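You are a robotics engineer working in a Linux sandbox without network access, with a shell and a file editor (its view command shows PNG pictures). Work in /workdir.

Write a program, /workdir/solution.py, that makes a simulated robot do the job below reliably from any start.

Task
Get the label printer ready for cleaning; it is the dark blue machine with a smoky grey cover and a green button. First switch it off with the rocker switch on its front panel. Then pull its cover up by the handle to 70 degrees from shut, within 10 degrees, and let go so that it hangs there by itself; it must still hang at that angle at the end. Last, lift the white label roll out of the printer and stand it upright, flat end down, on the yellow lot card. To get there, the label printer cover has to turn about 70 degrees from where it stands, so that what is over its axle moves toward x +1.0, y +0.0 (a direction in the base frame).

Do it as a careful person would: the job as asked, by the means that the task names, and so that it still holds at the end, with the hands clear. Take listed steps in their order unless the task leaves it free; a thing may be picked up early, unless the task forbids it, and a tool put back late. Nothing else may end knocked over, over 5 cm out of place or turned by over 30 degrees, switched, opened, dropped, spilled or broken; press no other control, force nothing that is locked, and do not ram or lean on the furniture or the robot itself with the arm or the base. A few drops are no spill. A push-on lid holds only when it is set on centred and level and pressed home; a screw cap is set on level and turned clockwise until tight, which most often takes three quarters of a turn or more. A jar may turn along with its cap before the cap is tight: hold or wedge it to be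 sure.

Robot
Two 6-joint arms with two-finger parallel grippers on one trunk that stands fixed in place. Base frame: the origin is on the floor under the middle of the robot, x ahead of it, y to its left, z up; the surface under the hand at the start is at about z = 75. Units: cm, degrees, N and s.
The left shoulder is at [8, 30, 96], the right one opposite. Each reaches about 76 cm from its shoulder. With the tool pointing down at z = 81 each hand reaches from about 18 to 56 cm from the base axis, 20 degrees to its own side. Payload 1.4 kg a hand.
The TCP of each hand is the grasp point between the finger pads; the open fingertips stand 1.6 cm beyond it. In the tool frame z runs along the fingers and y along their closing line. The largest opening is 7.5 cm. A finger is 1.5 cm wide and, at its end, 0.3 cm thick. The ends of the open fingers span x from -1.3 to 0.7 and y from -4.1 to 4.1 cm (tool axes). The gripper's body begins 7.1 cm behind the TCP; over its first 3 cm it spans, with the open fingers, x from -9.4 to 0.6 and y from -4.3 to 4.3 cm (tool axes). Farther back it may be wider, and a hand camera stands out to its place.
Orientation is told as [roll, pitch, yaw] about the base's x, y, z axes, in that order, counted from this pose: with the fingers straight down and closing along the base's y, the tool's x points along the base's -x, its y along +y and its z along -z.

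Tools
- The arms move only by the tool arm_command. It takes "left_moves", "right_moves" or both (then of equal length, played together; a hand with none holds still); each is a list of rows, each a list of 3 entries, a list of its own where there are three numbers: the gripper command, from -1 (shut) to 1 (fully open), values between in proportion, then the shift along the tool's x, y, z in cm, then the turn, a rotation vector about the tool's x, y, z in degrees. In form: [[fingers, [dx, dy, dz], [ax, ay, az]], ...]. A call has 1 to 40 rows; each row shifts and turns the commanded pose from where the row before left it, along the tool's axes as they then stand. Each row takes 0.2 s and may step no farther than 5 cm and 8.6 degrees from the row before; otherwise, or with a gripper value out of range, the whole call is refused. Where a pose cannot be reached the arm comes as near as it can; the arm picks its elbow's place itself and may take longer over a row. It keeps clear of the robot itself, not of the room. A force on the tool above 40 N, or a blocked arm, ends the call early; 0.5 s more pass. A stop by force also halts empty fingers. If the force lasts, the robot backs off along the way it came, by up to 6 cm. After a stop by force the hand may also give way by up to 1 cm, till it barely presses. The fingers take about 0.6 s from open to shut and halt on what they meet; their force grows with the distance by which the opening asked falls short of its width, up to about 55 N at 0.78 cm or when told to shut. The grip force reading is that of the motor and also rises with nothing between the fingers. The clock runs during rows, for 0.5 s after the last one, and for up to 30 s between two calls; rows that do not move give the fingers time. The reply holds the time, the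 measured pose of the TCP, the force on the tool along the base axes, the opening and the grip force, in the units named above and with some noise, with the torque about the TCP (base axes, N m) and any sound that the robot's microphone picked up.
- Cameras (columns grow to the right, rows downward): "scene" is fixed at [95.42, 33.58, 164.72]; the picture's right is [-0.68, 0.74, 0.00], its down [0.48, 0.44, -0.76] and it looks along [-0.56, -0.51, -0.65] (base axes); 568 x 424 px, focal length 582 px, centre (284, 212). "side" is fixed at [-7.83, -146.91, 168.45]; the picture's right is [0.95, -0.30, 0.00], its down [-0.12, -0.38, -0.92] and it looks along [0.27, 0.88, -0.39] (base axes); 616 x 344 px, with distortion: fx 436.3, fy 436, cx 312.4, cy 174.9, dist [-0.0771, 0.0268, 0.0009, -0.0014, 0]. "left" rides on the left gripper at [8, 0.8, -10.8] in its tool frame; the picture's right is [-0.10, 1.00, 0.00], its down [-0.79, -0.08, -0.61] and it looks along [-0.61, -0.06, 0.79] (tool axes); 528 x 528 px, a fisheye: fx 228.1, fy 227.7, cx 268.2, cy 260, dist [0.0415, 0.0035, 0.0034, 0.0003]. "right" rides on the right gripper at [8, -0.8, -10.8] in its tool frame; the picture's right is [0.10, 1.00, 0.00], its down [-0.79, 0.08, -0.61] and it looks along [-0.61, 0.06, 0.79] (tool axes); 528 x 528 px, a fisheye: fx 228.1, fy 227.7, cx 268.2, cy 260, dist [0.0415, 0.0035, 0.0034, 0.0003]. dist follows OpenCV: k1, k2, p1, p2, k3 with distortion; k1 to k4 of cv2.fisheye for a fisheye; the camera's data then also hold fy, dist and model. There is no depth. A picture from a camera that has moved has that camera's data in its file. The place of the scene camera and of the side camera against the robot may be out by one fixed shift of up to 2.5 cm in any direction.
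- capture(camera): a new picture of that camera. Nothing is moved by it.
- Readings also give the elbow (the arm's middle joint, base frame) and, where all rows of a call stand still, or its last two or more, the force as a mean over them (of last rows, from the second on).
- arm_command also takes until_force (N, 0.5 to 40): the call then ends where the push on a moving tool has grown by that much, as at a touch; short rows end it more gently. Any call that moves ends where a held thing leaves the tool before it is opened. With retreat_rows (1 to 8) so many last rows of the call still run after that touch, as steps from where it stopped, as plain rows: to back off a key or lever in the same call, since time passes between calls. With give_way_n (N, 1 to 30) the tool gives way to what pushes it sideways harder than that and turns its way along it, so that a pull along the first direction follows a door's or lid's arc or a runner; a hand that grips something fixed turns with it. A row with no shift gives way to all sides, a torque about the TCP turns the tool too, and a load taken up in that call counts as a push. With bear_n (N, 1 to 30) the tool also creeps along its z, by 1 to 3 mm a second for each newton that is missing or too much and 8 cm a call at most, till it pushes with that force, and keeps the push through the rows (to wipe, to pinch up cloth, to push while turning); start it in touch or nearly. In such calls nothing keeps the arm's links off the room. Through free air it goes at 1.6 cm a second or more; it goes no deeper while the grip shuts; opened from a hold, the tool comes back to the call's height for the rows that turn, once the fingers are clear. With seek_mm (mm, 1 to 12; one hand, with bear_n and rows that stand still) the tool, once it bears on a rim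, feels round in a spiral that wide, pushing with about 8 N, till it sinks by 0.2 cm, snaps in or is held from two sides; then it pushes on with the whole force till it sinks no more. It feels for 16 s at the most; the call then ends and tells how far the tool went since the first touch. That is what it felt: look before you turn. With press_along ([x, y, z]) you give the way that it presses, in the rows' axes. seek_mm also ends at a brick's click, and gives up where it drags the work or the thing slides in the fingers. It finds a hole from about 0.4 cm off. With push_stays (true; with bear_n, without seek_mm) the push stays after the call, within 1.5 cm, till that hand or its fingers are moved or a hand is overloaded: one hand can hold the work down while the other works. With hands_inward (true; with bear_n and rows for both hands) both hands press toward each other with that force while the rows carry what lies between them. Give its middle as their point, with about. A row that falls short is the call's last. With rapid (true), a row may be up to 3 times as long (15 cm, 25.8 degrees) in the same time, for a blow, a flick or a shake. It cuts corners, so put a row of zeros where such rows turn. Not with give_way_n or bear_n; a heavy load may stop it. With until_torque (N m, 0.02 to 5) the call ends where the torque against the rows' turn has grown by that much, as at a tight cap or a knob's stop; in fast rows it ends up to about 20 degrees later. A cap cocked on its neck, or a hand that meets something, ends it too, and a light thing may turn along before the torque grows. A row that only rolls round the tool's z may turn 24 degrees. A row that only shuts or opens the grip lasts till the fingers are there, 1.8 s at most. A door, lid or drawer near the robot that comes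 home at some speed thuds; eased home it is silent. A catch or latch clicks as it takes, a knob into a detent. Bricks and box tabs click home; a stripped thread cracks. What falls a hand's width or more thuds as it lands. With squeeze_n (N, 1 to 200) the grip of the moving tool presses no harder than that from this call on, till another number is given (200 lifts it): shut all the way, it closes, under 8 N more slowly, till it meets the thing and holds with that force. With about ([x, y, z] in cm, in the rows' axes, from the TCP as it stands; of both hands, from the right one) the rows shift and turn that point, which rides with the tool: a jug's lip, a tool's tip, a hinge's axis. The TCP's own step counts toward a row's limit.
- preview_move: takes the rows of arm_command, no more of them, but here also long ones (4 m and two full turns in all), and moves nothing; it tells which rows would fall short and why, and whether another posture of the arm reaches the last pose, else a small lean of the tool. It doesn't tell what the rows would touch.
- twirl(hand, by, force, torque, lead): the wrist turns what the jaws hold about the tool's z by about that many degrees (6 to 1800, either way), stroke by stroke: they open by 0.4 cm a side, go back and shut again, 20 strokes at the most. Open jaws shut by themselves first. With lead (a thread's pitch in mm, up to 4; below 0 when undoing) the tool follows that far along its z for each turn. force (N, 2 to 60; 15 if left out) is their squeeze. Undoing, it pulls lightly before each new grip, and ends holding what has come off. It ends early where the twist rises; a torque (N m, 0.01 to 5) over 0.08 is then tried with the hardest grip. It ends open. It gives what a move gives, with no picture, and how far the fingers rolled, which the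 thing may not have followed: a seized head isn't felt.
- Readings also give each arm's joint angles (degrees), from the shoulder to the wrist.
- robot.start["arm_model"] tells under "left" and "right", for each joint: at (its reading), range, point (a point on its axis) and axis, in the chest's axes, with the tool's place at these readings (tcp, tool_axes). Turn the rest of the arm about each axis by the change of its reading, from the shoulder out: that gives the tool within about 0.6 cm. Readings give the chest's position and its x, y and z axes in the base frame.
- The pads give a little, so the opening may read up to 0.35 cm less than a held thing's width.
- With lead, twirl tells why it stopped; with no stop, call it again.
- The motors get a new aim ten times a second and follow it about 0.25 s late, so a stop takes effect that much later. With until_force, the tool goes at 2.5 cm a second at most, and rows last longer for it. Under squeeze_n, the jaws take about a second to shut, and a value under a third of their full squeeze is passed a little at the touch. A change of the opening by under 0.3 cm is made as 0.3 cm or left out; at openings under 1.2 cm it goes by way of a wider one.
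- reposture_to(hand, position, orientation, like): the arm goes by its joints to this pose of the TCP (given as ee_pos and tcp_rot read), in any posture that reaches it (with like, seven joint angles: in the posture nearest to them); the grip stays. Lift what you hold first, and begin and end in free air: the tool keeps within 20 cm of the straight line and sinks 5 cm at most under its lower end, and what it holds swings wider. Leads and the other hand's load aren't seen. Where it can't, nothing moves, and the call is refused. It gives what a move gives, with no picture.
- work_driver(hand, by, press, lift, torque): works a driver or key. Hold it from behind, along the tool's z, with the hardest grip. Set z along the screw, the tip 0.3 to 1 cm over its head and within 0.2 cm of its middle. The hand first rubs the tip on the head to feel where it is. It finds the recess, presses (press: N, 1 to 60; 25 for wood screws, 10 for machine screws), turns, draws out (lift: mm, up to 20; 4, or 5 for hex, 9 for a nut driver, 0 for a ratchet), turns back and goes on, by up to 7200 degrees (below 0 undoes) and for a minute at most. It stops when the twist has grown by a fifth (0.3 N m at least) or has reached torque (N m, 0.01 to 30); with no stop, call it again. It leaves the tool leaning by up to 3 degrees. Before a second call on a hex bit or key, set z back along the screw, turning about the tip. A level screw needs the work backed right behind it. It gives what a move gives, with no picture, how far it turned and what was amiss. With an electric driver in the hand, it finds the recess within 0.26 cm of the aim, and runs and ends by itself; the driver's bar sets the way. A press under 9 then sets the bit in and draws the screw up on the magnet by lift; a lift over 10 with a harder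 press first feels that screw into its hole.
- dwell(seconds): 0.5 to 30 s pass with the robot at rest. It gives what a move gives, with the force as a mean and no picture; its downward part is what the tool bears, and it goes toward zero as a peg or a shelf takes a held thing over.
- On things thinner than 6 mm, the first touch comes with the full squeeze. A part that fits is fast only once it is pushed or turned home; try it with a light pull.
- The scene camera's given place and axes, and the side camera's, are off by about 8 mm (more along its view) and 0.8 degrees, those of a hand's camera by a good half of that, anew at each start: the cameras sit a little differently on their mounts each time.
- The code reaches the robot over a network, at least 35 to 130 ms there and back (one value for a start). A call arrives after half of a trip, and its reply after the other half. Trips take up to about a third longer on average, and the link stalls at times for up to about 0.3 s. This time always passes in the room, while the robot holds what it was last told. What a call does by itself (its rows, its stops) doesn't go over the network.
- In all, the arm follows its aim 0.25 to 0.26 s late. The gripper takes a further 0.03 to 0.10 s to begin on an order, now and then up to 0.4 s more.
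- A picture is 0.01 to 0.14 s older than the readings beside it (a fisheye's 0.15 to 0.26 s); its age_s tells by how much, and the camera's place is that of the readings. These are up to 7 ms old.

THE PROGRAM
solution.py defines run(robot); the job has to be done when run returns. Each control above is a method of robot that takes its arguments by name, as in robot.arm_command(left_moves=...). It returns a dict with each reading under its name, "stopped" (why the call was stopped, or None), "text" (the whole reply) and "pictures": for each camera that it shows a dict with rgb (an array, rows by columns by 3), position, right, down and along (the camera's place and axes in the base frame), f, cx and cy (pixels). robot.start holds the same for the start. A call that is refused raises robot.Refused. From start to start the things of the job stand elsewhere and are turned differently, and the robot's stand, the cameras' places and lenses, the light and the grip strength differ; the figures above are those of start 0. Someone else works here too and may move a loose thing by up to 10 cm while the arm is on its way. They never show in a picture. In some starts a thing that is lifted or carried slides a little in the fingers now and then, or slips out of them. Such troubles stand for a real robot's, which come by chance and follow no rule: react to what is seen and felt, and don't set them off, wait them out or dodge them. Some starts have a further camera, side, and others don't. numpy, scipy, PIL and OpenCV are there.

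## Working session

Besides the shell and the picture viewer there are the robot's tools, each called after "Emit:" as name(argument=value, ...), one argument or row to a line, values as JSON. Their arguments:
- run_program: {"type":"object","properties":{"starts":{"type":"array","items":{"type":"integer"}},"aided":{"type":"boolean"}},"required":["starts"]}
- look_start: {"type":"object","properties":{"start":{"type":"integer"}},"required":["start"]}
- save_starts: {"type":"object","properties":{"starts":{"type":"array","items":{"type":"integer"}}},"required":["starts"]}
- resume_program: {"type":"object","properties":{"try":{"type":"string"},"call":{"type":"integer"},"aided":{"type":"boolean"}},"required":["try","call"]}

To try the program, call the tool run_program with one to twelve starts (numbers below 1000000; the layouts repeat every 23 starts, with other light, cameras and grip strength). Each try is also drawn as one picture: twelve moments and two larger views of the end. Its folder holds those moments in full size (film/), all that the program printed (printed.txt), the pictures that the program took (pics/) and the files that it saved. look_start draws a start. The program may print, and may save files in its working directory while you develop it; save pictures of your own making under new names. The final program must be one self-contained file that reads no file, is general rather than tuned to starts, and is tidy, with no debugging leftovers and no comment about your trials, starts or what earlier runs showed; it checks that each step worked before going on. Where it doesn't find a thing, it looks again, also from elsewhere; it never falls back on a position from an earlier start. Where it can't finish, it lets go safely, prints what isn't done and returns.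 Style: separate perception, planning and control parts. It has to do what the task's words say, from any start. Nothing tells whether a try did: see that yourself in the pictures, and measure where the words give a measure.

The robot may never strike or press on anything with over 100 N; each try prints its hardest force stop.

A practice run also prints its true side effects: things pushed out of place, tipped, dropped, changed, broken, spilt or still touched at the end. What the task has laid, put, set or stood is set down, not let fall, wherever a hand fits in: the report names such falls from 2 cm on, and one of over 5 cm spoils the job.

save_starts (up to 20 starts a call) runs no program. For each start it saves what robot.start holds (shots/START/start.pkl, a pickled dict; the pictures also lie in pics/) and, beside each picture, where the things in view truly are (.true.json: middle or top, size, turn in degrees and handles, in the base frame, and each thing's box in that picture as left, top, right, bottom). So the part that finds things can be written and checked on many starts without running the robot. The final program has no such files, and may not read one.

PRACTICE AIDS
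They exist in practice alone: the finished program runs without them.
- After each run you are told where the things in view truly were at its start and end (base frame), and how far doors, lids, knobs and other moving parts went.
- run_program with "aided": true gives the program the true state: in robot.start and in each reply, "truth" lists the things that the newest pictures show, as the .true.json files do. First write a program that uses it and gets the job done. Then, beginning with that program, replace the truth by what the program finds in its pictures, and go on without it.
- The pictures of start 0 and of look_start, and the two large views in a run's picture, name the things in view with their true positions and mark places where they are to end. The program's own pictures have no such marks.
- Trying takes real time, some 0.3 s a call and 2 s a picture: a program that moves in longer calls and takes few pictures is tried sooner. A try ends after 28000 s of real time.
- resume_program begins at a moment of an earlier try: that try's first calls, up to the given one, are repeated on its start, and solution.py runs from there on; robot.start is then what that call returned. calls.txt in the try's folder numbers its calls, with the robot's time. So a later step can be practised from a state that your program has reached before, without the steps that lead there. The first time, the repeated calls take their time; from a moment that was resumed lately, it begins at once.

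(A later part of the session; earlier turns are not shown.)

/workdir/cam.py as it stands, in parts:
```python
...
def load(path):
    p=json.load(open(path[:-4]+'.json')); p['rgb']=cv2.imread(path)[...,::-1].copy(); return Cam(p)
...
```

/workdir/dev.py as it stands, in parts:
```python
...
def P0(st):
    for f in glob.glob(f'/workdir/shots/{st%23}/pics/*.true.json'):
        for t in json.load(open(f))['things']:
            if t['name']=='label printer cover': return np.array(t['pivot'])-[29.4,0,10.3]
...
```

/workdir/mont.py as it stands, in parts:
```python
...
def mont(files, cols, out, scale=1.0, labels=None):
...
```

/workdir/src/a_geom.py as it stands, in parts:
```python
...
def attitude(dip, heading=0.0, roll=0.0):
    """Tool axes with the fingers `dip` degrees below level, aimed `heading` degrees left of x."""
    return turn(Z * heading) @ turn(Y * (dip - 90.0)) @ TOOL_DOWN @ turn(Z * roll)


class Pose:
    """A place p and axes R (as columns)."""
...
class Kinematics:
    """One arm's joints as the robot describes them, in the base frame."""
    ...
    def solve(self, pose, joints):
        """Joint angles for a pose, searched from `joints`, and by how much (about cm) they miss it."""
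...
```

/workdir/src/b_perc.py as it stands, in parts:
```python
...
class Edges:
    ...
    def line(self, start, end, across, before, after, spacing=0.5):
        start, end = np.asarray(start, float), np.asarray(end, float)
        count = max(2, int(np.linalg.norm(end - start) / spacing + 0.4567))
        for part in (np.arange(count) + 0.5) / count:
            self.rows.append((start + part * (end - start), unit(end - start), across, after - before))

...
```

```bash
cd /workdir; cat src/b_perc.py
```

```text
# ======================================================================================
# Perception
# ======================================================================================

SLOPE = np.array([0.643, 0.0, 0.766])
FACING = np.array([-0.766, 0.0, 0.643])
BLUE, GREY, WHITE, BLACK, GREEN, WOOD, STEEL = np.array(
    [(58, 85, 115), (65, 67, 70), (205, 205, 205), (12, 16, 12), (55, 160, 90), (180, 160, 105), (140, 140, 140)], float)

D = dict(plate_y=10.55, plate_lo=-4.25, plate_hi=4.25, pw_y0=6.98, pw_y1=10.62, pw_lo=-3.32, pw_hi=3.32, pr_y0=-9.94, pr_y1=-5.66,
         pr_lo=-1.6, pr_hi=-0.4, di_y0=-3.85, di_y1=5.53, di_lo=-0.85, di_hi=1.86, di_n=0.43, bt_y=-7.8, bt_v=1.22, bt_n=1.0, bt_r=1.05,
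         foot_x=-2.78, foot_z=-6.06, head_x=6.97, head_z=3.47, bar_x=7.5, bar_z=13.49, bar_r=0.45)


def on_panel(left, up, out=0.0):
    return np.multiply.outer(left, Y) + np.multiply.outer(up, SLOPE) + np.multiply.outer(out, FACING)


class Edges:
    """Points on colour edges: where they lie, which way the edge runs, which way leads across it, and the colour step."""

    def __init__(self):
        self.rows = []

    def line(self, start, end, across, before, after, spacing=0.5):
        start, end = np.asarray(start, float), np.asarray(end, float)
        count = max(2, int(np.linalg.norm(end - start) / spacing + 0.4567))
        for part in (np.arange(count) + 0.5) / count:
            self.rows.append((start + part * (end - start), unit(end - start), across, after - before))

    def patch(self, lefts, ups, out, inside, outside, sides="lrtb"):
        (right, left), (low, high), trim = lefts, ups, 0.25
        for side, start, end, across in (("l", (left, low + trim), (left, high - trim), Y),
                                         ("r", (right, low + trim), (right, high - trim), -Y),
                                         ("t", (right + trim, high), (left - trim, high), SLOPE),
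                                         ("b", (right + trim, low), (left - trim, low), -SLOPE)):
            if side in sides:
                self.line(on_panel(*start, out), on_panel(*end, out), across, inside, outside)

    def arrays(self):
        return [np.array(column) for column in zip(*self.rows)]


def printer_edges(camera, D=D, bar=True):
    edges = Edges()
    edges.patch((D['pw_y0'], D['pw_y1']), (D['pw_lo'], D['pw_hi']), 0.0, WHITE, GREY)
    edges.patch((D['pr_y0'], D['pr_y1']), (D['pr_lo'], D['pr_hi']), 0.0, WHITE, GREY, "lrb")
    edges.patch((D['di_y0'], D['di_y1']), (D['di_lo'], D['di_hi']), D['di_n'], BLACK, GREY)
    edges.patch((-D['plate_y'], D['plate_y']), (D['plate_lo'], D['plate_hi']), 0.0, GREY, BLUE, "tb")
    edges.line((D['foot_x'], -10, D['foot_z']), (D['foot_x'], 10, D['foot_z']), -X - Z, BLUE, WOOD, 1.0)
    for a, b in ((-10, -4.5), (4.5, 10)):
        edges.line((D['head_x'], a, D['head_z']), (D['head_x'], b, D['head_z']), Z + X, BLUE, GREY * 0.5)
    if bar:
        mid = np.array([D['bar_x'], 0, D['bar_z']])
        side = unit(np.cross(mid - camera.p, Y))
        for s in (side, -side):
            edges.line(mid + s * D['bar_r'] - 2.5 * Y, mid + s * D['bar_r'] + 2.5 * Y, s, GREY * 0.5, STEEL)
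    return edges.arrays()


def colour_layers(rgb):
    """Brightness, greenness and blueness on a log scale, so that light and colour cast only add constants."""
    r, g, b = np.moveaxis(np.log(np.asarray(rgb, np.float32) + 12), -1, 0)
    return np.stack([(r + g + b) / 3, 2 * g - r - b, 1.5 * (b - r)], -1)


def fit_camera(picture, start, prior, points, pixels, normals, spread=(1.5, 5.0), blur=0.5):
    """Camera pose that brings the points onto the lines through the pixels, kept near the prior."""
    def misfit(change):
        camera = start.nudged(change)
        gaps = np.sum((picture.project(camera, points) - pixels) * normals, -1) / blur
        return np.concatenate([gaps, (camera.p - prior.p) / spread[0], turn_vector(camera.R @ prior.R.T) / spread[1]])
    return start.nudged(least_squares(misfit, np.zeros(6), loss="cauchy", max_nfev=20).x)


def match_panel(picture, camera, reach=5.0):
    """Rough camera pose from the panel's pattern of colours: (likeness, pose)."""
    step = 1 / 3
    left, up = np.meshgrid(np.arange(-11, 11.01, step), np.arange(-5.33, 6.01, step))
    pattern = np.tile(BLUE, left.shape + (1,))
    for lefts, ups, colour in (((-D['plate_y'], D['plate_y']), (D['plate_lo'], D['plate_hi']), GREY),
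                               ((D['pw_y0'], D['pw_y1']), (D['pw_lo'], D['pw_hi']), WHITE),
                               ((7.9, 9.7), (-1.2, 1.2), GREY),
                               ((D['pr_y0'], D['pr_y1']), (D['pr_lo'], D['pr_hi']), WHITE * 0.8),
                               ((D['di_y0'], D['di_y1']), (D['di_lo'], D['di_hi']), BLACK * 2)):
        pattern[(left > lefts[0]) & (left < lefts[1]) & (up > ups[0]) & (up < ups[1])] = colour
    pattern[np.hypot(left - D['bt_y'], up - D['bt_v']) < D['bt_r']] = GREEN
    weight = ~((left > D['di_y0'] + 0.3) & (left < D['di_y1'] - 0.3) & (up > D['di_lo'] + 0.3) & (up < D['di_hi'] - 0.3))
    pattern = cv2.GaussianBlur(colour_layers(pattern), (0, 0), 0.8)
    pad = int(reach / step)
    wide_left, wide_up = np.meshgrid(left[0, 0] + step * np.arange(-pad, left.shape[1] + pad),
                                     up[0, 0] + step * np.arange(-pad, left.shape[0] + pad))
    layers = colour_layers(cv2.GaussianBlur(picture.rgb, (0, 0), 0.8))
    best = (-1.0, None)
    for scale in (0.86, 0.93, 1.0, 1.07, 1.15):
        for tilt in np.radians((-9, -6, -3, 0, 3, 6, 9)):
            c, s = scale * np.cos(tilt), scale * np.sin(tilt)
            pixels = picture.project(camera, on_panel(c * wide_left - s * wide_up, s * wide_left + c * wide_up))
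            scores = cv2.matchTemplate(picture.sample(pixels, layers), pattern, cv2.TM_CCOEFF_NORMED, mask=weight.astype(np.float32))
            _, score, _, (column, row) = cv2.minMaxLoc(np.nan_to_num(scores, nan=0.0, posinf=0.0))
            if score > best[0]:
                best = (score, pixels[row:row + left.shape[0]:8, column:column + left.shape[1]:11])
    points, pixels = on_panel(left[::8, ::11], up[::8, ::11]).reshape(-1, 3), best[1].reshape(-1, 2)
    normals = np.repeat(np.eye(2), len(points), axis=0)
    return best[0], fit_camera(picture, camera, camera, np.tile(points, (2, 1)), np.tile(pixels, (2, 1)), normals, blur=8.0)


def trace_edges(picture, camera, edges, clear, reach):
    """Look across each model edge for its colour step: (points, pixels found, normals, visible, found)."""
    points, along, across, steps = edges
    pixels = picture.project(camera, points)
    tangents = unit(picture.project(camera, points + 0.05 * along) - pixels)
    normals = tangents[:, ::-1] * (1, -1)
    normals *= np.sign(np.sum((picture.project(camera, points + 0.05 * across) - pixels) * normals, -1))[:, None]
    offsets = np.arange(-reach - 1, reach + 1.01, 0.5)
    lines = pixels[:, None] + offsets[:, None] * normals[:, None]
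    colours = sum(picture.sample(lines + side * tangents[:, None]) for side in (-1, 0, 1)) / 3
    change = colours[:, 4:] - colours[:, :-4]
    strength = np.einsum("nkc,nc->nk", change, unit(steps))
    alike = strength > 0.6 * np.linalg.norm(change, axis=-1)
    peaks = (strength[:, 1:-1] >= strength[:, 2:]) & (strength[:, 1:-1] > strength[:, :-2]) & alike[:, 1:-1]
    merit = peaks * np.minimum(strength[:, 1:-1] / np.linalg.norm(steps, axis=-1)[:, None], 0.7)
    index = np.argmax(merit * np.exp(-0.7 * (offsets[3:-3] / reach) ** 2), axis=1)
    rows = np.arange(len(points))
    before, peak, after = (strength[rows, index + k] for k in range(3))
    offset = offsets[3:-3][index] + 0.25 * (after - before) / np.maximum(2 * peak - before - after, 1e-6)
    visible = picture.sample(pixels[None], clear)[0] > 0.99
    found = visible & (merit[rows, index] > 0.1)
    return points, pixels + np.where(found, offset, 0.0)[:, None] * normals, normals, visible, found


def fit_edges(picture, camera, prior, edges_from, clear, reaches=(6, 4, 2.5, 2.5)):
    """Exact camera pose from the model's edges: (share of the visible edge points that fit, their number, pose)."""
    for reach in reaches:
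        points, pixels, normals, visible, found = trace_edges(picture, camera, edges_from(camera), clear, reach)
        camera = fit_camera(picture, camera, prior, points[found], pixels[found], normals[found], blur=reach / 5)
    gaps = np.abs(np.sum((picture.project(camera, points) - pixels) * normals, -1))
    good = int(np.sum(found & (gaps < 1.0)))
    return good / max(1, visible.sum()), good, camera


FINGER = np.array([(0.7, 0.0, 1.6), (0.7, 0.3, 1.6), (-0.8, 0.0, 1.6), (0.6, 0.0, -6.5), (0.0, 2.6, -5.7), (0.0, 2.6, -7.1), (-7.0, 0.0, -6.5), (-7.0, 2.6, -6.5)])
PALM = np.array([(x, y, z) for x in (-9.4, -0.4) for y in (-4.6, 4.6) for z in (-6.3, -10.0)] + [(-1.0, y, -22.0) for y in (-4, 4)])


def clear_view(picture, mount, opening):
    """1 where the picture shows the room, 0 on the gripper and outside the lens's circle."""
    clear = np.zeros(picture.rgb.shape[:2], np.uint8)
    cv2.circle(clear, (clear.shape[1] // 2, clear.shape[0] // 2), int(0.49 * min(clear.shape)), 1, -1)
    for corners in [(FINGER + Y * opening / 2) * (1, side, 1) for side in (1, -1)] + [PALM]:
        cv2.fillConvexPoly(clear, cv2.convexHull(picture.project(mount, corners).round().astype(np.int32)), 0)
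    return cv2.erode(clear, np.ones((9, 9), np.uint8)).astype(np.float32)


FINGERTIP = np.array([0.62, 0.16, 1.6])


def find_fingertips(picture, mount, opening):
    """Pixel places of both fingertips, seen dark against a light ground, or None."""
    tips = []
    grey = cv2.GaussianBlur(picture.rgb[..., :2].mean(-1), (0, 0), 0.6)
    for side in (1, -1):
        column, row = picture.project(mount, (FINGERTIP + Y * opening / 2) * (1, side, 1))
        left, top, zoom = int(column) - 26, int(row) - 26, 4
        window = cv2.resize(grey[top:top + 66, left:left + 52], None, fx=zoom, fy=zoom, interpolation=cv2.INTER_CUBIC)
        dark, light = np.percentile(window, (6, 75))
        mask = cv2.morphologyEx((window < (dark + light) / 2).astype(np.uint8), cv2.MORPH_OPEN, np.ones((9, 9), np.uint8))
        _, labels = cv2.connectedComponents(mask)
        if light < 1.5 * dark or not labels[-1].any():
            return None
        rows, columns = np.nonzero(labels == np.bincount(labels[-1][labels[-1] > 0]).argmax())
        widths = [np.sum(rows == rows.min() + zoom * depth) / zoom for depth in (2, 12)]
        if rows.min() == 0 or widths[0] > 9 or not 6 < widths[1] < 20:
            return None
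        end = columns[rows < rows.min() + 2 * zoom].mean(), rows.min()
        tips.append((np.array(end) + 0.5) / zoom - 0.5 + (left, top))
    return np.array(tips)


def fit_mount(picture, mount, opening, tips):
    """The camera's true pose on the hand, from where it sees the fingertips."""
    points = np.array([(FINGERTIP + Y * opening / 2) * (1, side, 1) for side in (1, -1)])
    def misfit(change):
        gaps = (picture.project(mount.nudged(change), points) - tips).ravel() / 0.3
        return np.concatenate([gaps, change[:3] / 0.35, change[3:] / 0.4])
    return mount.nudged(least_squares(misfit, np.zeros(6)).x)
```

```bash
cd /workdir; cat x_ctl.py; cat e3.py; cat dev.py; cat mont.py; cat lg.sh
```

```text
import pickle
np.set_printoptions(precision=2,suppress=True,linewidth=200)
LOG=open('log.txt','w')
def log(*a): print(*a,file=LOG,flush=True)
def readpose(r,h='right'): return Pose(r[h+'_ee_pos'],Rotation.from_euler('xyz',r[h+'_tcp_rot'],degrees=True).as_matrix()@TOOL_DOWN)
class Arm:
    def __init__(s,robot):
        s.r=robot; s.last=robot.start; s.w=7.5; s.cmd=readpose(s.last); s.shots=[]
        s.nom=Pose([8,-.8,-10.8],Rotation.from_matrix(np.array([[.0976,.9952,0],[-.787,.0772,-.612],[-.609,.0597,.791]]).T).as_matrix())
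        s.K=Kinematics(pickle.load(open('/workdir/shots/1/start.pkl','rb')) if 'arm_model' not in robot.start else robot.start,'right'); s.mount=s.nom; s.o=np.zeros(3); s.E=np.eye(3)
    def here(s):
        m=readpose(s.last); return Pose(m.p-s.o,s.E@m.R)
    def raw(s,way,w=None,step=3.0,rot=7.0,hold=0,**kw):
        if w is not None: s.w=w
        g=s.w/3.75-1; rows=[]; c=s.cmd
        for t in way:
            v=turn_vector(c.R.T@t.R); n=max(1,int(np.ceil(max(np.linalg.norm(t.p-c.p)/step,np.linalg.norm(v)/rot)))); d=(t.p-c.p)/n
            for k in range(n):
                rows.append([g,(c.R.T@d).tolist(),(v/n).tolist()]); c=Pose(c.p+d,c.R@turn(v/n))
        rows+=[[g,[0,0,0],[0,0,0]]]*hold
        for i in range(0,len(rows),40):
            s.last=s.r.arm_command(right_moves=rows[i:i+40],**kw)
            if s.last['stopped']: break
        s.cmd=readpose(s.last) if s.last['stopped'] else c; s.show()
    def show(s):
        L=s.last; m=readpose(L)
        log('t',L['clock'],'here',s.here().p,'dp',m.p-s.cmd.p,'dR',turn_vector(m.R@s.cmd.R.T).round(1),'F',L['right_wrist_force'],'w',L['right_gripper_width'],L['right_gripper_force'],'q',np.round(L['right_joint angles']).astype(int),L['stopped'] or '',[l for l in L['text'].split('\n') if not l.startswith(('left_','right_','chest','clock','right joints'))] or '')
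    def go(s,*way,**kw): s.raw([Pose(t.p+s.o,s.E.T@t.R) for t in way],**kw)
    def q(s): return np.array(s.last['right_joint angles'])[s.K.used]
    def push(s,t,F,**kw): s.raw([s.K.loaded(Pose(t.p+s.o,s.E.T@t.R),s.q(),F)],**kw)
    def cap(s,tag=''):
        r=s.r.capture(camera='right'); s.shots.append((tag,r,s.last,(s.mount.p,s.mount.R),s.o,s.E)); pickle.dump(s.shots,open('log.pkl','wb')); s.truth=r.get('truth')
        return Picture(r['pictures']['right'])
    def state(s):
        log('   truth',[(t['name'][-12:],t.get('now',t['centre'])) for t in s.truth if 'label' in t['name']])
    def calib(s):
        pic=s.cap('fingers'); w=s.last['right_gripper_width']; s.mount=fit_mount(pic,s.nom,w,find_fingertips(pic,s.nom,w)); log('mount',s.mount.p-s.nom.p)
    def locate(s,coarse=False,bar=True):
        pic=s.cap(); m=pic.reported@s.nom.inverse(); prior=Pose(m.p-s.o,s.E@m.R)@s.mount
        c=match_panel(pic,prior)[1] if coarse else prior
        q,n,c=fit_edges(pic,c,prior,lambda c:printer_edges(c,bar=bar),clear_view(pic,s.mount,s.last['right_gripper_width']),(14,9,6,4,2.5))
        T=c@s.mount.inverse(); log('   locate q %.2f n %d'%(q,n),'o',m.p-T.p,'E',turn_vector(T.R@m.R.T))
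        if q>0.85: s.o=m.p-T.p; s.E=T.R@m.R.T
def handle(a): 
    a=np.radians(a+8.35); return np.array([29.4-22.03*np.cos(a),0,10.3+22.03*np.sin(a)])
def run(robot):
    T={t['name']:t for t in robot.start['truth']}
    a=Arm(robot)
    a.raw([Pose([36,-30,96],attitude(90)),Pose([27,-42,90],attitude(105))],w=3.5); a.calib()
    a.raw([Pose([36,-30,100],attitude(90))],w=0)
    a.o=np.array(T['label printer cover']['pivot'])-[29.4,0,10.3]
    a.go(Pose([-7,0,20],attitude(55))); a.locate(True)
    R=attitude(50); tip=np.array([.65,0,1.6])
    at=lambda v,n: Pose(on_panel(8.8,v,n)-R@tip,R)
    a.go(at(3,5)); a.locate()
    a.go(at(2.6,1.1),step=1); a.locate(); a.state()
    a.go(at(1.0,1.1),step=.5)
    for F in np.arange(2,26,2):
        a.push(at(min(0.8,a.here().outward(tip)@SLOPE-.2),1.1),F*unit(-SLOPE-.1*FACING),step=1); h=a.here().outward(tip); log('   F',F,'tip',np.array([h[1],h@SLOPE,h@FACING]))
        a.cap(); a.state()
        if h@SLOPE<-0.75 or F>13: break
    a.go(at(0.5,1.3)); a.go(at(1.5,3),at(3,6)); a.locate(); a.state()
    if [t for t in a.truth if t['name']=='label printer power switch'][0]['now']>10: return
    R=attitude(20,0,90)
    a.go(Pose([-4,0,20],attitude(30)),Pose(handle(0)-R@Z*7,R),w=3); a.locate()
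    a.go(Pose(handle(0)-R@Z*3,R)); a.locate()
    a.go(Pose(handle(0)-R@Z*0.1,R),step=1)
    a.go(w=0,hold=5,squeeze_n=25); a.cap(); a.state()
    def ang():
        d=a.here().p-[29.4,0,10.3]; return np.degrees(np.arctan2(d[2],-d[0]))-8.35, np.hypot(d[0],d[2])
    F=0
    for k in range(45):
        th,rad=ang(); goal=min(70,th+3)
        if th>68.5: break
        Rr=attitude(20-goal*17/70,0,90); tang=unit(handle(goal+.1)-handle(goal))
        a.push(Pose(handle(goal)-Rr@Z*.1,Rr),F*tang,step=1.5)
        t2,rad=ang(); log('   F',F,'ang %.1f rad %.2f'%(t2,rad),'dip %.1f'%np.degrees(-np.arcsin(a.here().R[2,2])))
        F=np.clip(F+0.5*(goal-t2),0,22)
        if k%4==3: a.cap(); a.state()
    th,rad=ang(); h=a.here()
    if th<50: a.go(h); a.go(w=3,hold=4); return
    a.go(h); a.cap(); a.state()
    a.go(w=3,hold=4); a.cap(); a.state()
    a.go(h.shifted(-h.R@Z*8),step=1.5); a.cap(); a.state()
    a.go(Pose([3,0,30],attitude(10,0,90)),Pose([0,0,26],attitude(35)),w=7.5); a.locate(bar=False); a.state()
    a.go(Pose([5,0,24],attitude(45))); a.locate(bar=False)
    a.go(Pose([11,0,20],attitude(40))); a.locate(bar=False); log([t for t in a.truth if 'roll' in t['name']])
    robot.capture(camera='scene')
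import pickle, glob, json, sys
exec(open('/workdir/src/a_geom.py').read()); exec(open('/workdir/src/b_perc.py').read())
from mont import mont
np.set_printoptions(precision=2,suppress=True,linewidth=170)
def readpose(r,h='right'): return Pose(r[h+'_ee_pos'],Rotation.from_euler('xyz',r[h+'_tcp_rot'],degrees=True).as_matrix()@TOOL_DOWN)
def P0(st):
    for f in glob.glob(f'/workdir/shots/{st%23}/pics/*.true.json'):
        for t in json.load(open(f))['things']:
            if t['name']=='label printer cover': return np.array(t['pivot'])-[29.4,0,10.3]
s0=pickle.load(open('/workdir/shots/0/start.pkl','rb'))
MOUNT=readpose(s0).inverse()@Picture(s0['pictures']['right']).reported
def draw(pic,cam,edges,clear,z=2):
    pts,pix,nor,vis,fo=trace_edges(pic,cam,edges,clear,2.5)
    im=(255*(pic.rgb/255)**.7*(0.6+0.4*clear[...,None])).astype(np.uint8)[...,::-1]; im=cv2.resize(im,None,fx=z,fy=z,interpolation=cv2.INTER_CUBIC)
    pr=pic.project(cam,pts)
    for u,q,v,f in zip(pr,pix,vis,fo):
        cv2.circle(im,tuple(((u+.5)*z-.5).round().astype(int)),1,(0,255,255) if f and np.linalg.norm(u-q)<1 else (0,0,255) if v else (255,0,0),-1)
    return im
import sys, cv2, numpy as np
def mont(files, cols, out, scale=1.0, labels=None):
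    ims=[cv2.imread(f) if isinstance(f,str) else f for f in files]
    h=max(i.shape[0] for i in ims); w=max(i.shape[1] for i in ims)
    rows=(len(ims)+cols-1)//cols
    M=np.zeros((rows*h,cols*w,3),np.uint8)
    for k,i in enumerate(ims):
        i=i.copy()
        if labels: cv2.putText(i,str(labels[k]),(5,22),0,0.7,(0,255,255),2)
        M[k//cols*h:k//cols*h+i.shape[0],k%cols*w:k%cols*w+i.shape[1]]=i
    if scale!=1: M=cv2.resize(M,None,fx=scale,fy=scale,interpolation=cv2.INTER_AREA if scale<1 else cv2.INTER_CUBIC)
    cv2.imwrite(out,M)
if __name__=='__main__':
    mont(sys.argv[4:],int(sys.argv[2]),sys.argv[1],float(sys.argv[3]),[f.split('/')[-1][:-4] for f in sys.argv[4:]])
d=$(ls -d /workdir/runs/*|tail -1); echo $d; tail -n +${1:-1} $d/log.txt | sed -E "s/ dR \[[^]]*\]//; s/\('print button', -?0.0\)//; s/ q \[[^]]*\]//" | cut -c1-${2:-200}
```

```bash
cd /workdir; P=runs/008_start1/pics; python3 mont.py v/a.png 2 1.4 $P/080_right.png $P/083_right.png $P/085_right.png $P/086_scene.png; bash lg.sh | tail -22; tail -30 runs/008_start1/printed.txt
```

```text
   F 3.0256621299403985 ang 62.0 rad 22.20 dip 5.0
t 51.4 here [22.91 -0.39 31.54] dp [-0.32  0.34 -0.99] F [-12.1, -2.6, -3.8] w 0.92 21.7  
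   F 3.2555232356871056 ang 64.7 rad 22.21 dip 4.6
   truth [('power switch', -0.0), ('rinter cover', 65.2), ('d label roll', [65.1, -13.3, 87.5]), , ('e label core', [91.0, -10.0, 77.7])]
t 52.2 here [23.71 -0.41 31.74] dp [-0.51  0.38 -0.84] F [-17.0, -3.3, -3.4] w 0.92 21.9  
   F 3.449812568552195 ang 66.8 rad 22.18 dip 4.4
t 53.0 here [24.49 -0.39 31.93] dp [-0.57  0.52 -0.69] F [-13.3, -1.7, -2.3] w 0.92 20.7  
   F 3.8858019441165066 ang 68.9 rad 22.18 dip 4.3
t 53.8 here [24.44 -0.34 31.98] dp [-0.05  0.05  0.05] F [-2.0, 0.7, -0.1] w 0.92 21.6  
   truth [('power switch', -0.0), ('rinter cover', 69.5), ('d label roll', [65.1, -13.3, 87.5]), ('e label core', [91.0, -10.0, 77.7]), ]
t 55.4 here [24.37 -0.13 32.09] dp [-0.12  0.26  0.16] F [-4.4, -1.3, -1.4] w 3.01 0.1  
   truth [('power switch', -0.0), ('rinter cover', 69.5), ('d label roll', [65.1, -13.3, 87.5]), ('e label core', [91.0, -10.0, 77.7]), ]
t 57.2 here [16.93 -0.12 31.58] dp [ 0.42  0.06 -0.95] F [6.7, 1.6, 0.5] w 3.01 0.0  
   truth [('power switch', -0.0), ('rinter cover', 69.1), ('d label roll', [65.1, -13.3, 87.5]), , ('e label core', [91.0, -10.0, 77.7])]
t 61.6 here [ 0.   -0.11 26.2 ] dp [ 0.   -0.11  0.2 ] F [-4.9, -5.7, -4.6] w 7.45 0.0  
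   locate q 1.00 n 70 o [50.11 -9.72 83.69] E [ 4.62 -2.76 -0.98]
   truth [('power switch', -0.0), ('rinter cover', 69.1), ('d label roll', [65.1, -13.3, 87.5]), ]
t 63.0 here [ 4.99  0.09 24.5 ] dp [-0.01  0.09  0.5 ] F [-4.6, -2.5, -1.8] w 7.45 0.0  
   locate q 1.00 n 66 o [52.05 -9.44 82.84] E [ 3.94 -6.07 -1.95]
t 64.1 here [ 3.86 -0.29 24.54] dp [-7.14 -0.29  4.54] F [1.1, 0.6, 0.7] w 7.45 0.0  ["right hand out of reach, approached as far as the arm can: row 1 (row 1: the arm can't take that pose from this p
   locate q 1.00 n 63 o [52.16 -9.42 82.76] E [ 4.45 -6.1  -2.06]
[{'name': 'started label roll', 'centre': [65.1, -13.3, 87.5], 'size': [7.2, 7.2, 5.5], 'yaw': 143.0, 'tilt': 0, 'foot_top_z': [84.8, 90.3]}]
```

View /workdir/v/a.png

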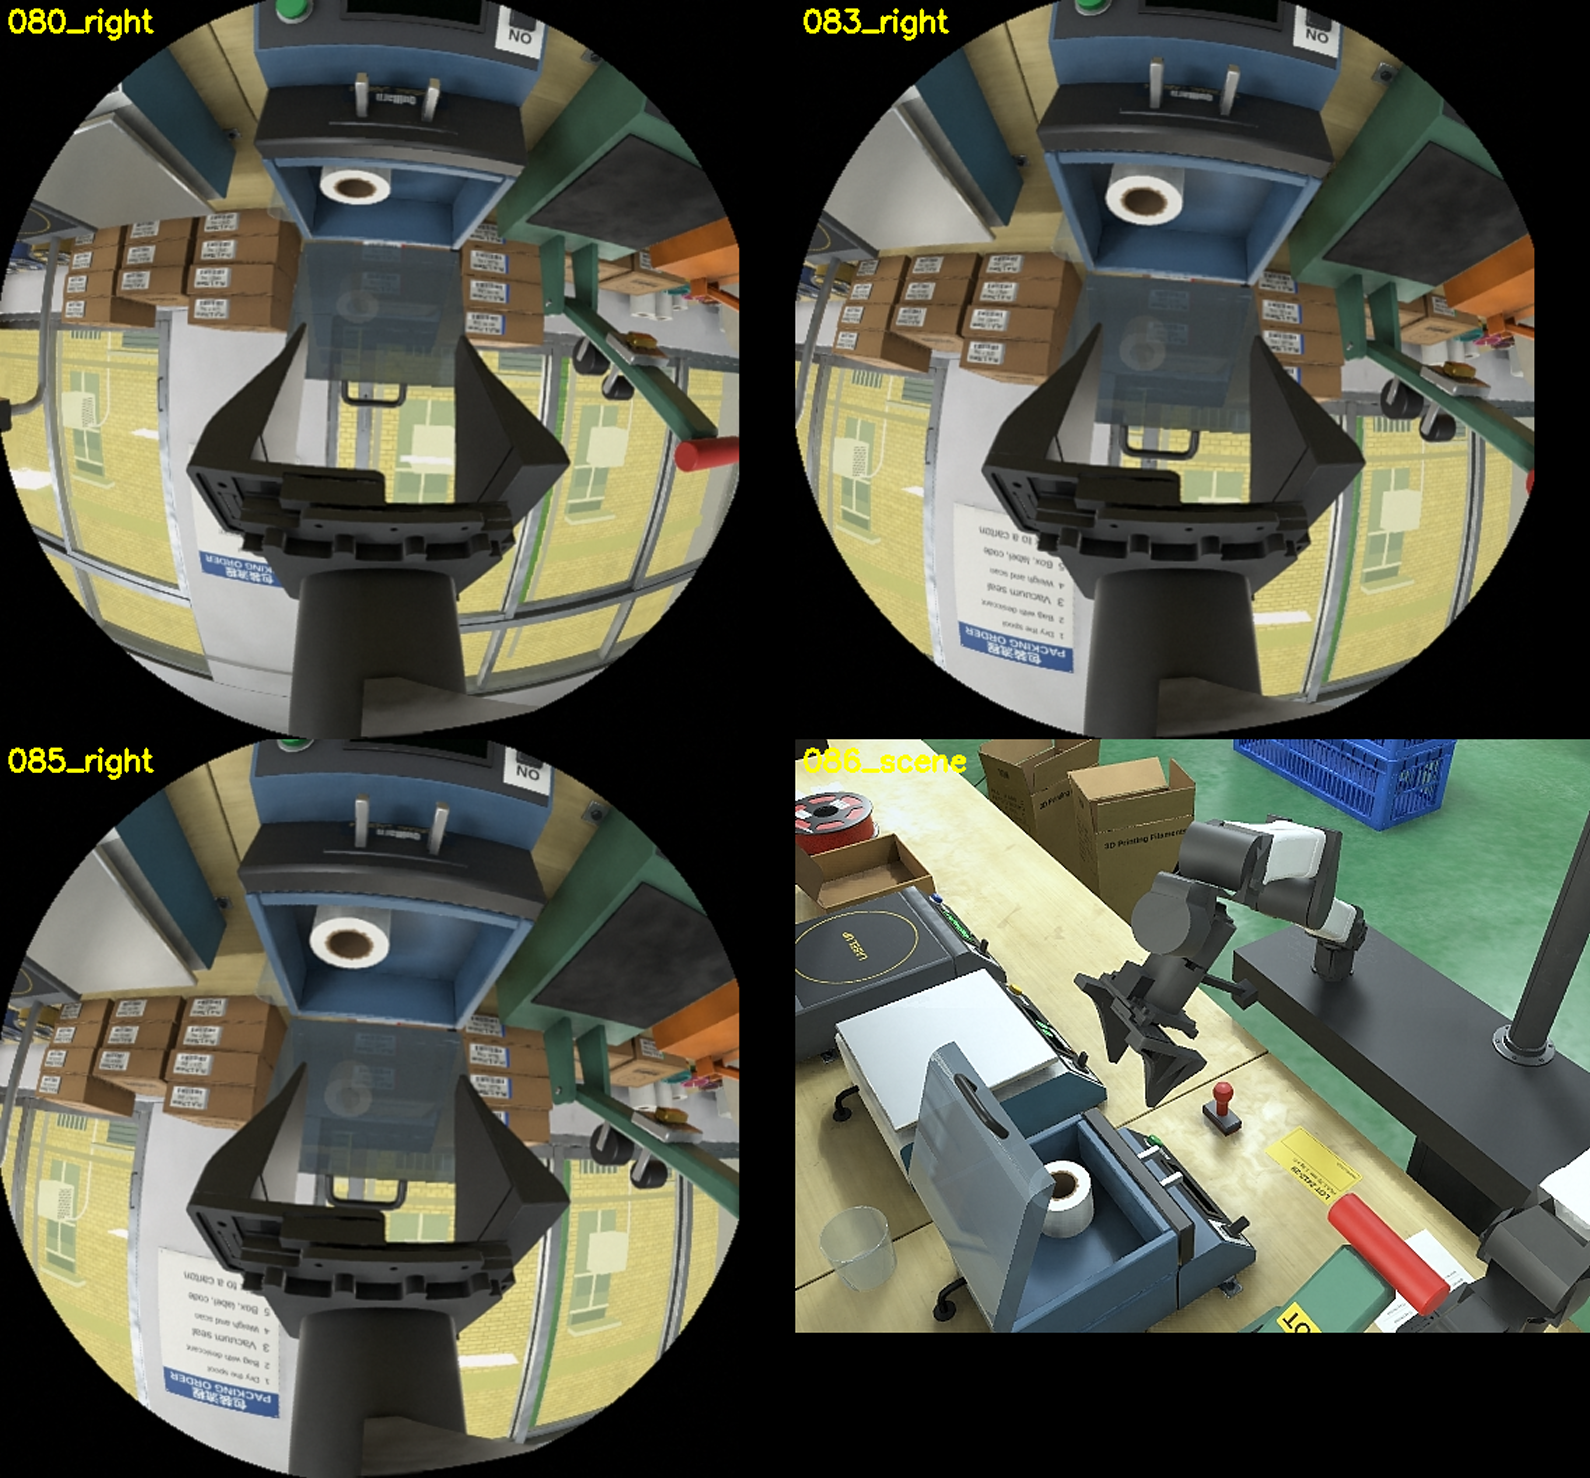

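View /workdir/runs/008_start1/film.png

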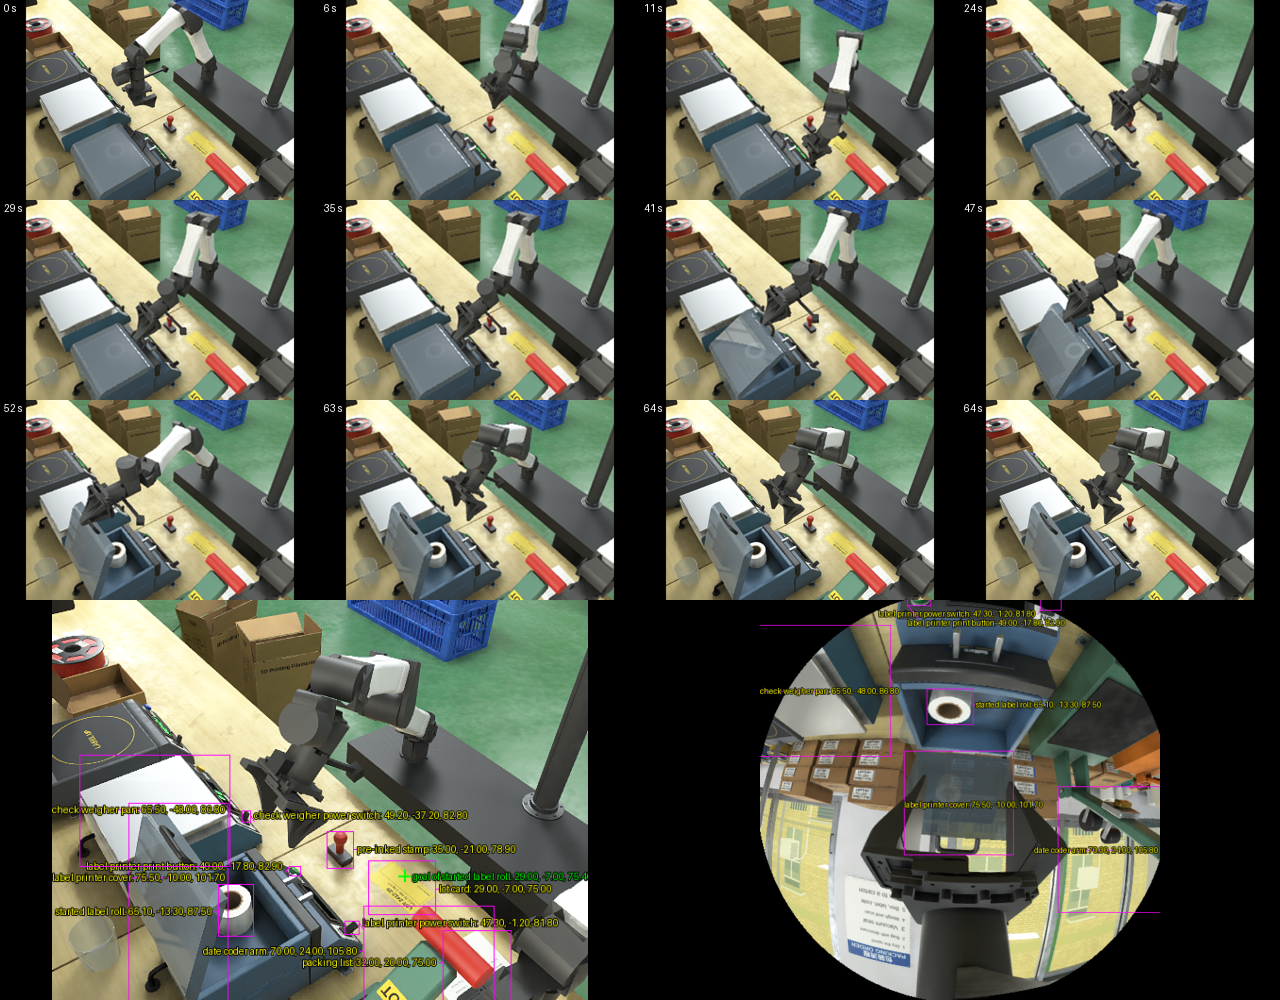

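```bash
cd /workdir; python3 -c "
import cv2,numpy as np
from mont import mont
P='runs/008_start1/pics/'
a=cv2.imread(P+'085_right.png')[0:230,140:410]; b=cv2.imread(P+'086_scene.png')[230:424,100:340]
g=lambda i:(255*(i/255)**.75).astype(np.uint8)
mont([cv2.resize(g(a),None,fx=3.5,fy=3.5,interpolation=cv2.INTER_CUBIC),cv2.resize(g(b),None,fx=4,fy=4,interpolation=cv2.INTER_CUBIC)],2,'v/a.png')
"; cat runs/008_start1/calls.txt | tail -5; grep -l roll shots/*/pics/*.true.json | head
```

```text
71 63.0 s arm_command
72 63.1 s capture
73 64.1 s arm_command
74 64.2 s capture
75 64.3 s capture
```

View /workdir/v/a.png

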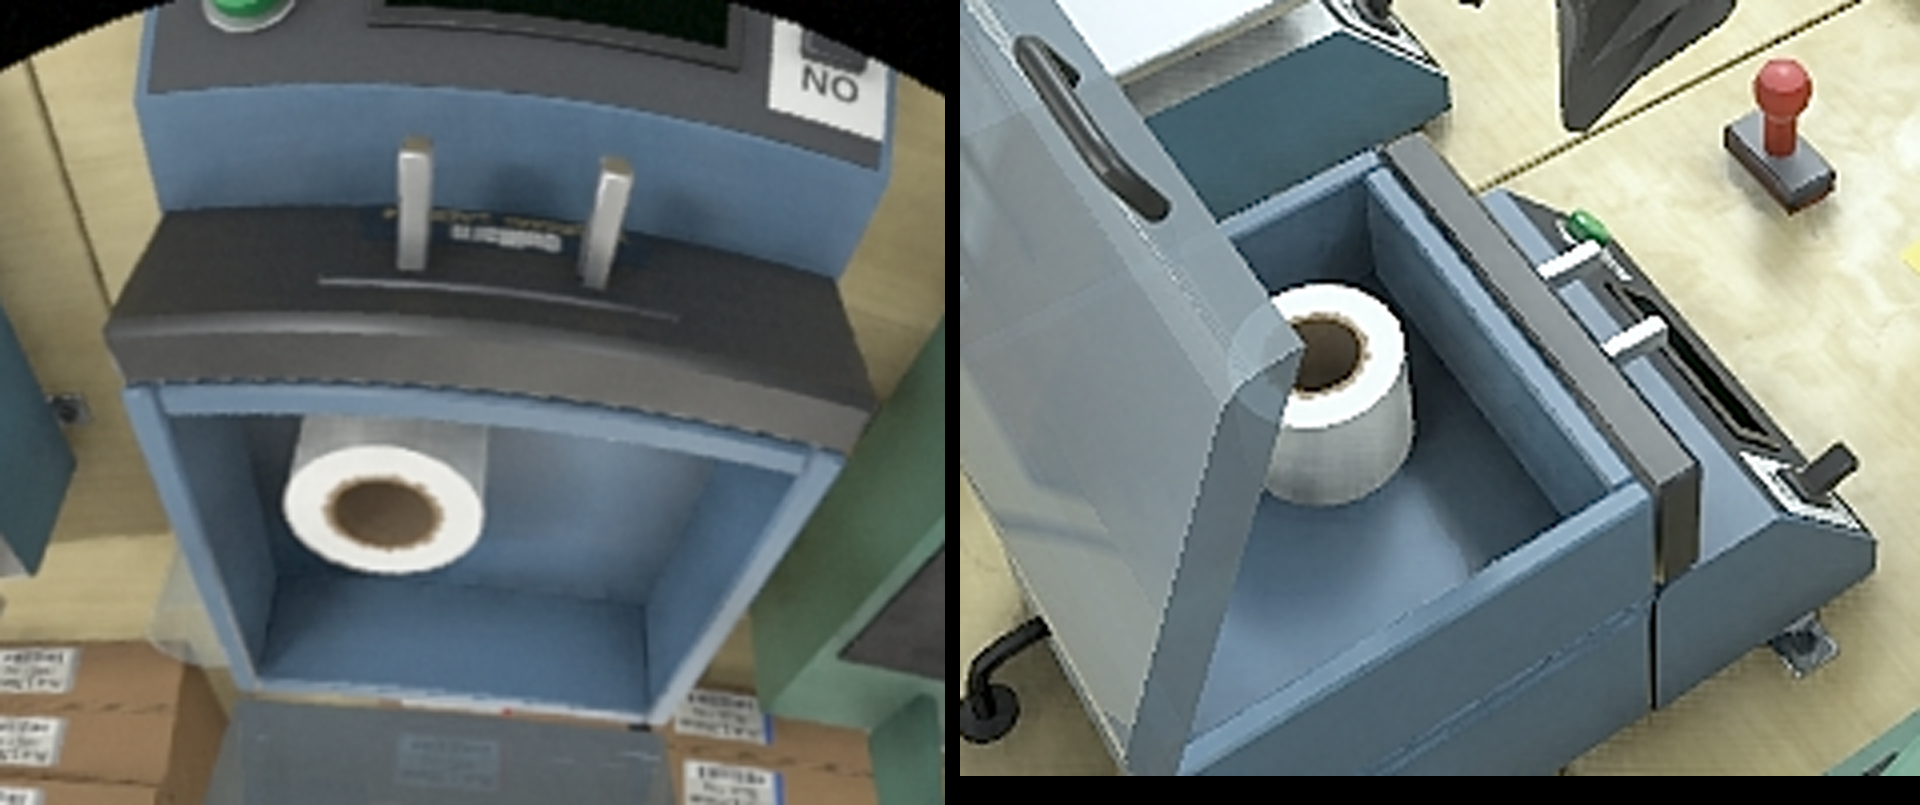

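```bash
cd /workdir; cat > r1.py <<'E'
from dev import *
K=Kinematics(s0,'right'); print(K.limits.T, K.points, K.axes, K.tool.p)
for P in ([43.8,-15],[43.8,-20],[48.8,-5],[48.8,-10],[48.8,-20]):
  for rel in ([15,-6],[16.3,-3.3],[16.3,3],[20,0],[24,0],[24,6]):
    out=[]
    for dz in (7.9,17):
      p=np.array([P[0]+rel[0],P[1]+rel[1],81.4+dz]); hd=np.degrees(np.arctan2(p[1]+30,p[0]-8))
      best=[]
      for h in (0,hd):
        b=None
        for dip in range(90,10,-2):
          q,m=K.solve(Pose(p,attitude(dip,h)),K.home)
          if m<.05: b=dip; break
        best.append(b)
      out.append(best)
    print(P,rel,'heading %.0f'%hd,out,q.round())
E
python3 r1.py
```

```text
[[-148.  -88.    2.  -88.    2. -118.]
 [ 173.  118.  175.   88.  178.  118.]] [[  6.01 -29.99  91.92]
 [  8.01 -29.97  96.01]
 [ 19.94 -29.89 119.56]
 [ 44.13 -29.71 112.44]
 [ 48.06 -29.68 105.03]
 [ 44.1  -29.69 101.51]] [[ 0.    0.    1.  ]
 [-0.01  1.    0.  ]
 [-0.01  1.    0.  ]
 [-0.01  1.    0.  ]
 [-1.   -0.01  0.  ]
 [-0.    0.01 -1.  ]] [ 39.66 -29.66  88.43]
[43.8, -15] [15, -6] heading 10 [[72, 72], [62, 62]] [10. 52. 31. 70. 90. -0.]
[43.8, -15] [16.3, -3.3] heading 13 [[68, 68], [58, 58]] [12. 51. 32. 64. 90. -0.]
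[43.8, -15] [16.3, 3] heading 19 [[64, 64], [54, 56]] [18. 58. 20. 68. 90. -1.]
[43.8, -15] [20, 0] heading 15 [[58, 58], [48, 50]] [14. 57. 25. 58. 90. -0.]
[43.8, -15] [24, 0] heading 14 [[48, 50], [40, 42]] [14. 61. 22. 49. 90. -0.]
[43.8, -15] [24, 6] heading 19 [[44, 46], [36, 38]] [19. 61. 25. 42. 89. -0.]
[43.8, -20] [15, -6] heading 5 [[74, 74], [64, 64]] [ 4. 54. 25. 75. 90. -0.]
[43.8, -20] [16.3, -3.3] heading 7 [[70, 70], [60, 60]] [ 7. 52. 31. 67. 90. -0.]
[43.8, -20] [16.3, 3] heading 14 [[66, 68], [58, 58]] [13. 53. 29. 66. 90. -0.]
[43.8, -20] [20, 0] heading 10 [[60, 60], [52, 52]] [10. 56. 27. 60. 90. -0.]
[43.8, -20] [24, 0] heading 9 [[52, 52], [44, 44]] [ 9. 59. 24. 51. 90. -0.]
[43.8, -20] [24, 6] heading 15 [[48, 48], [40, 40]] [14. 56. 33. 41. 90. -0.]
[48.8, -5] [15, -6] heading 19 [[54, 56], [46, 48]] [18. 60. 21. 57. 90. -1.]
[48.8, -5] [16.3, -3.3] heading 21 [[48, 50], [40, 42]] [20. 55. 33. 44. 89. -1.]
[48.8, -5] [16.3, 3] heading 26 [[42, 46], [34, 38]] [25. 62. 22. 43. 89. -1.]
[48.8, -5] [20, 0] heading 22 [[36, 40], [30, 32]] [22. 61. 29. 32. 89. -0.]
[48.8, -5] [24, 0] heading 21 [[26, 30], [20, 22]] [20. 64. 30. 17. 89. -0.]
[48.8, -5] [24, 6] heading 26 [[14, 22], [None, 16]] [25. 71. 22. 13. 89. -0.]
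[48.8, -10] [15, -6] heading 14 [[58, 58], [50, 50]] [14. 55. 29. 56. 90. -0.]
[48.8, -10] [16.3, -3.3] heading 16 [[54, 54], [44, 46]] [16. 56. 29. 51. 90. -0.]
[48.8, -10] [16.3, 3] heading 22 [[48, 50], [40, 42]] [21. 59. 26. 47. 89. -1.]
[48.8, -10] [20, 0] heading 18 [[42, 44], [34, 36]] [18. 59. 29. 37. 89. -0.]
[48.8, -10] [24, 0] heading 17 [[32, 34], [24, 28]] [17. 70. 14. 34. 89. -0.]
[48.8, -10] [24, 6] heading 22 [[24, 28], [18, 22]] [21. 68. 24. 21. 89. -0.]
[48.8, -20] [15, -6] heading 4 [[62, 62], [54, 54]] [ 4. 58. 21. 65. 90. -0.]
[48.8, -20] [16.3, -3.3] heading 7 [[58, 58], [50, 50]] [ 6. 55. 29. 56. 90. -0.]
[48.8, -20] [16.3, 3] heading 13 [[56, 56], [48, 48]] [12. 56. 28. 54. 90. -0.]
[48.8, -20] [20, 0] heading 9 [[48, 50], [42, 42]] [ 9. 61. 22. 49. 90. -0.]
[48.8, -20] [24, 0] heading 9 [[40, 40], [32, 32]] [ 8. 60. 30. 31. 90. -0.]
[48.8, -20] [24, 6] heading 14 [[36, 36], [28, 30]] [13. 64. 24. 32. 90. -0.]
```

```bash
cd /workdir; cat cam.py; cat > r2.py <<'E'
from dev import *
import cam as C
ims=[]
for st in range(24):
    s=pickle.load(open(f'shots/{st}/start.pkl','rb')); d=s['pictures']['scene']; P=P0(st)
    xs,ys=np.meshgrid(np.arange(32,4,-.1),np.arange(14,-14,-.1),indexing='ij')
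    pts=np.stack([xs,ys,0*xs+8.9],-1)+P-d['position']
    z=pts@d['along']; u=(pts@d['right'])/z*d['f']+d['cx']; v=(pts@d['down'])/z*d.get('fy',d['f'])+d['cy']
    im=cv2.remap(np.asarray(d['rgb'])[...,::-1].copy(),u.astype('f4'),v.astype('f4'),cv2.INTER_CUBIC).astype(float)
    c=im[60:200,60:220]; im=np.clip((im-c.mean((0,1)))/(c.std()+3)*40+128,0,255).astype(np.uint8)
    for x in (10,15,20,25): cv2.line(im,(0,int((32-x)*10)),(15,int((32-x)*10)),(0,0,255),1)
    ims.append(im)
mont(ims,6,'v/a.png',1,list(range(24)))
E
python3 r2.py
```

```text
import numpy as np, cv2, json
from lib0 import *
class Cam:
    def __init__(s,p):
        s.t=np.array(p['position'],float); s.R=Rot.from_matrix(np.array([p['right'],p['down'],p['along']],float).T).as_matrix()
        s.f=np.array([p['f'],p.get('fy',p['f'])]); s.c=np.array([p['cx'],p['cy']]); s.k=np.array(p.get('dist',[0]*5),float); s.model=p.get('model','pinhole')
        s.rgb=p.get('rgb')
    def projc(s,X):
        X=np.asarray(X,float)
        if s.model=='fisheye':
            r=np.hypot(X[...,0],X[...,1])+1e-12; th=np.arctan2(r,X[...,2]); t2=th*th
            d=th*(1+t2*(s.k[0]+t2*(s.k[1]+t2*(s.k[2]+t2*s.k[3]))))
            return X[...,:2]*(d/r)[...,None]*s.f+s.c
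        x=X[...,0]/X[...,2]; y=X[...,1]/X[...,2]; r2=x*x+y*y; k=s.k
        g=1+r2*(k[0]+r2*(k[1]+r2*k[4]))
        return np.stack([x*g+2*k[2]*x*y+k[3]*(r2+2*x*x), y*g+k[2]*(r2+2*y*y)+2*k[3]*x*y],-1)*s.f+s.c
    def proj(s,X): return s.projc((np.asarray(X,float)-s.t)@s.R)
    def rayc(s,uv):
        m=(np.asarray(uv,float)-s.c)/s.f
        if s.model=='fisheye':
            d=np.linalg.norm(m,axis=-1)+1e-12; th=d.copy()
            for _ in range(8):
                t2=th*th; th=d/(1+t2*(s.k[0]+t2*(s.k[1]+t2*(s.k[2]+t2*s.k[3]))))
            return np.concatenate([m*(np.sin(th)/d)[...,None],np.cos(th)[...,None]],-1)
        v=np.concatenate([m,np.ones(m.shape[:-1]+(1,))],-1)
        for _ in range(8): v[...,:2]+=m-(s.projc(v)-s.c)/s.f
        return v/np.linalg.norm(v,axis=-1,keepdims=True)
    def ray(s,uv): return s.rayc(uv)@s.R.T
    def rect(s,o,u,v,ur,vr,ppc):
        U,V=np.meshgrid(np.arange(ur[0],ur[1],np.sign(ur[1]-ur[0])/ppc),np.arange(vr[0],vr[1],np.sign(vr[1]-vr[0])/ppc))
        uv=s.proj(np.asarray(o)+U[...,None]*np.asarray(u)+V[...,None]*np.asarray(v)).astype(np.float32)
        return cv2.remap(s.rgb,uv[...,0],uv[...,1],cv2.INTER_CUBIC)
def load(path):
    p=json.load(open(path[:-4]+'.json')); p['rgb']=cv2.imread(path)[...,::-1].copy(); return Cam(p)
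def look(c,at,f=900,size=(800,700),up=(0,0,1)):
    z=unit(np.asarray(at)-c.t); x=unit(np.cross(z,up)); y=np.cross(z,x)
    U,V=np.meshgrid(np.arange(size[0])-size[0]/2,np.arange(size[1])-size[1]/2)
    D=U[...,None]*x+V[...,None]*y+f*z
    uv=c.projc(D@c.R).astype(np.float32)
    v=Cam(dict(position=c.t,right=x,down=y,along=z,f=f,cx=size[0]/2,cy=size[1]/2))
    v.rgb=cv2.remap(c.rgb,uv[...,0],uv[...,1],cv2.INTER_CUBIC)
    return v
def gam(im,g=0.6): return (255*(im/255.)**g).astype(np.uint8)
```

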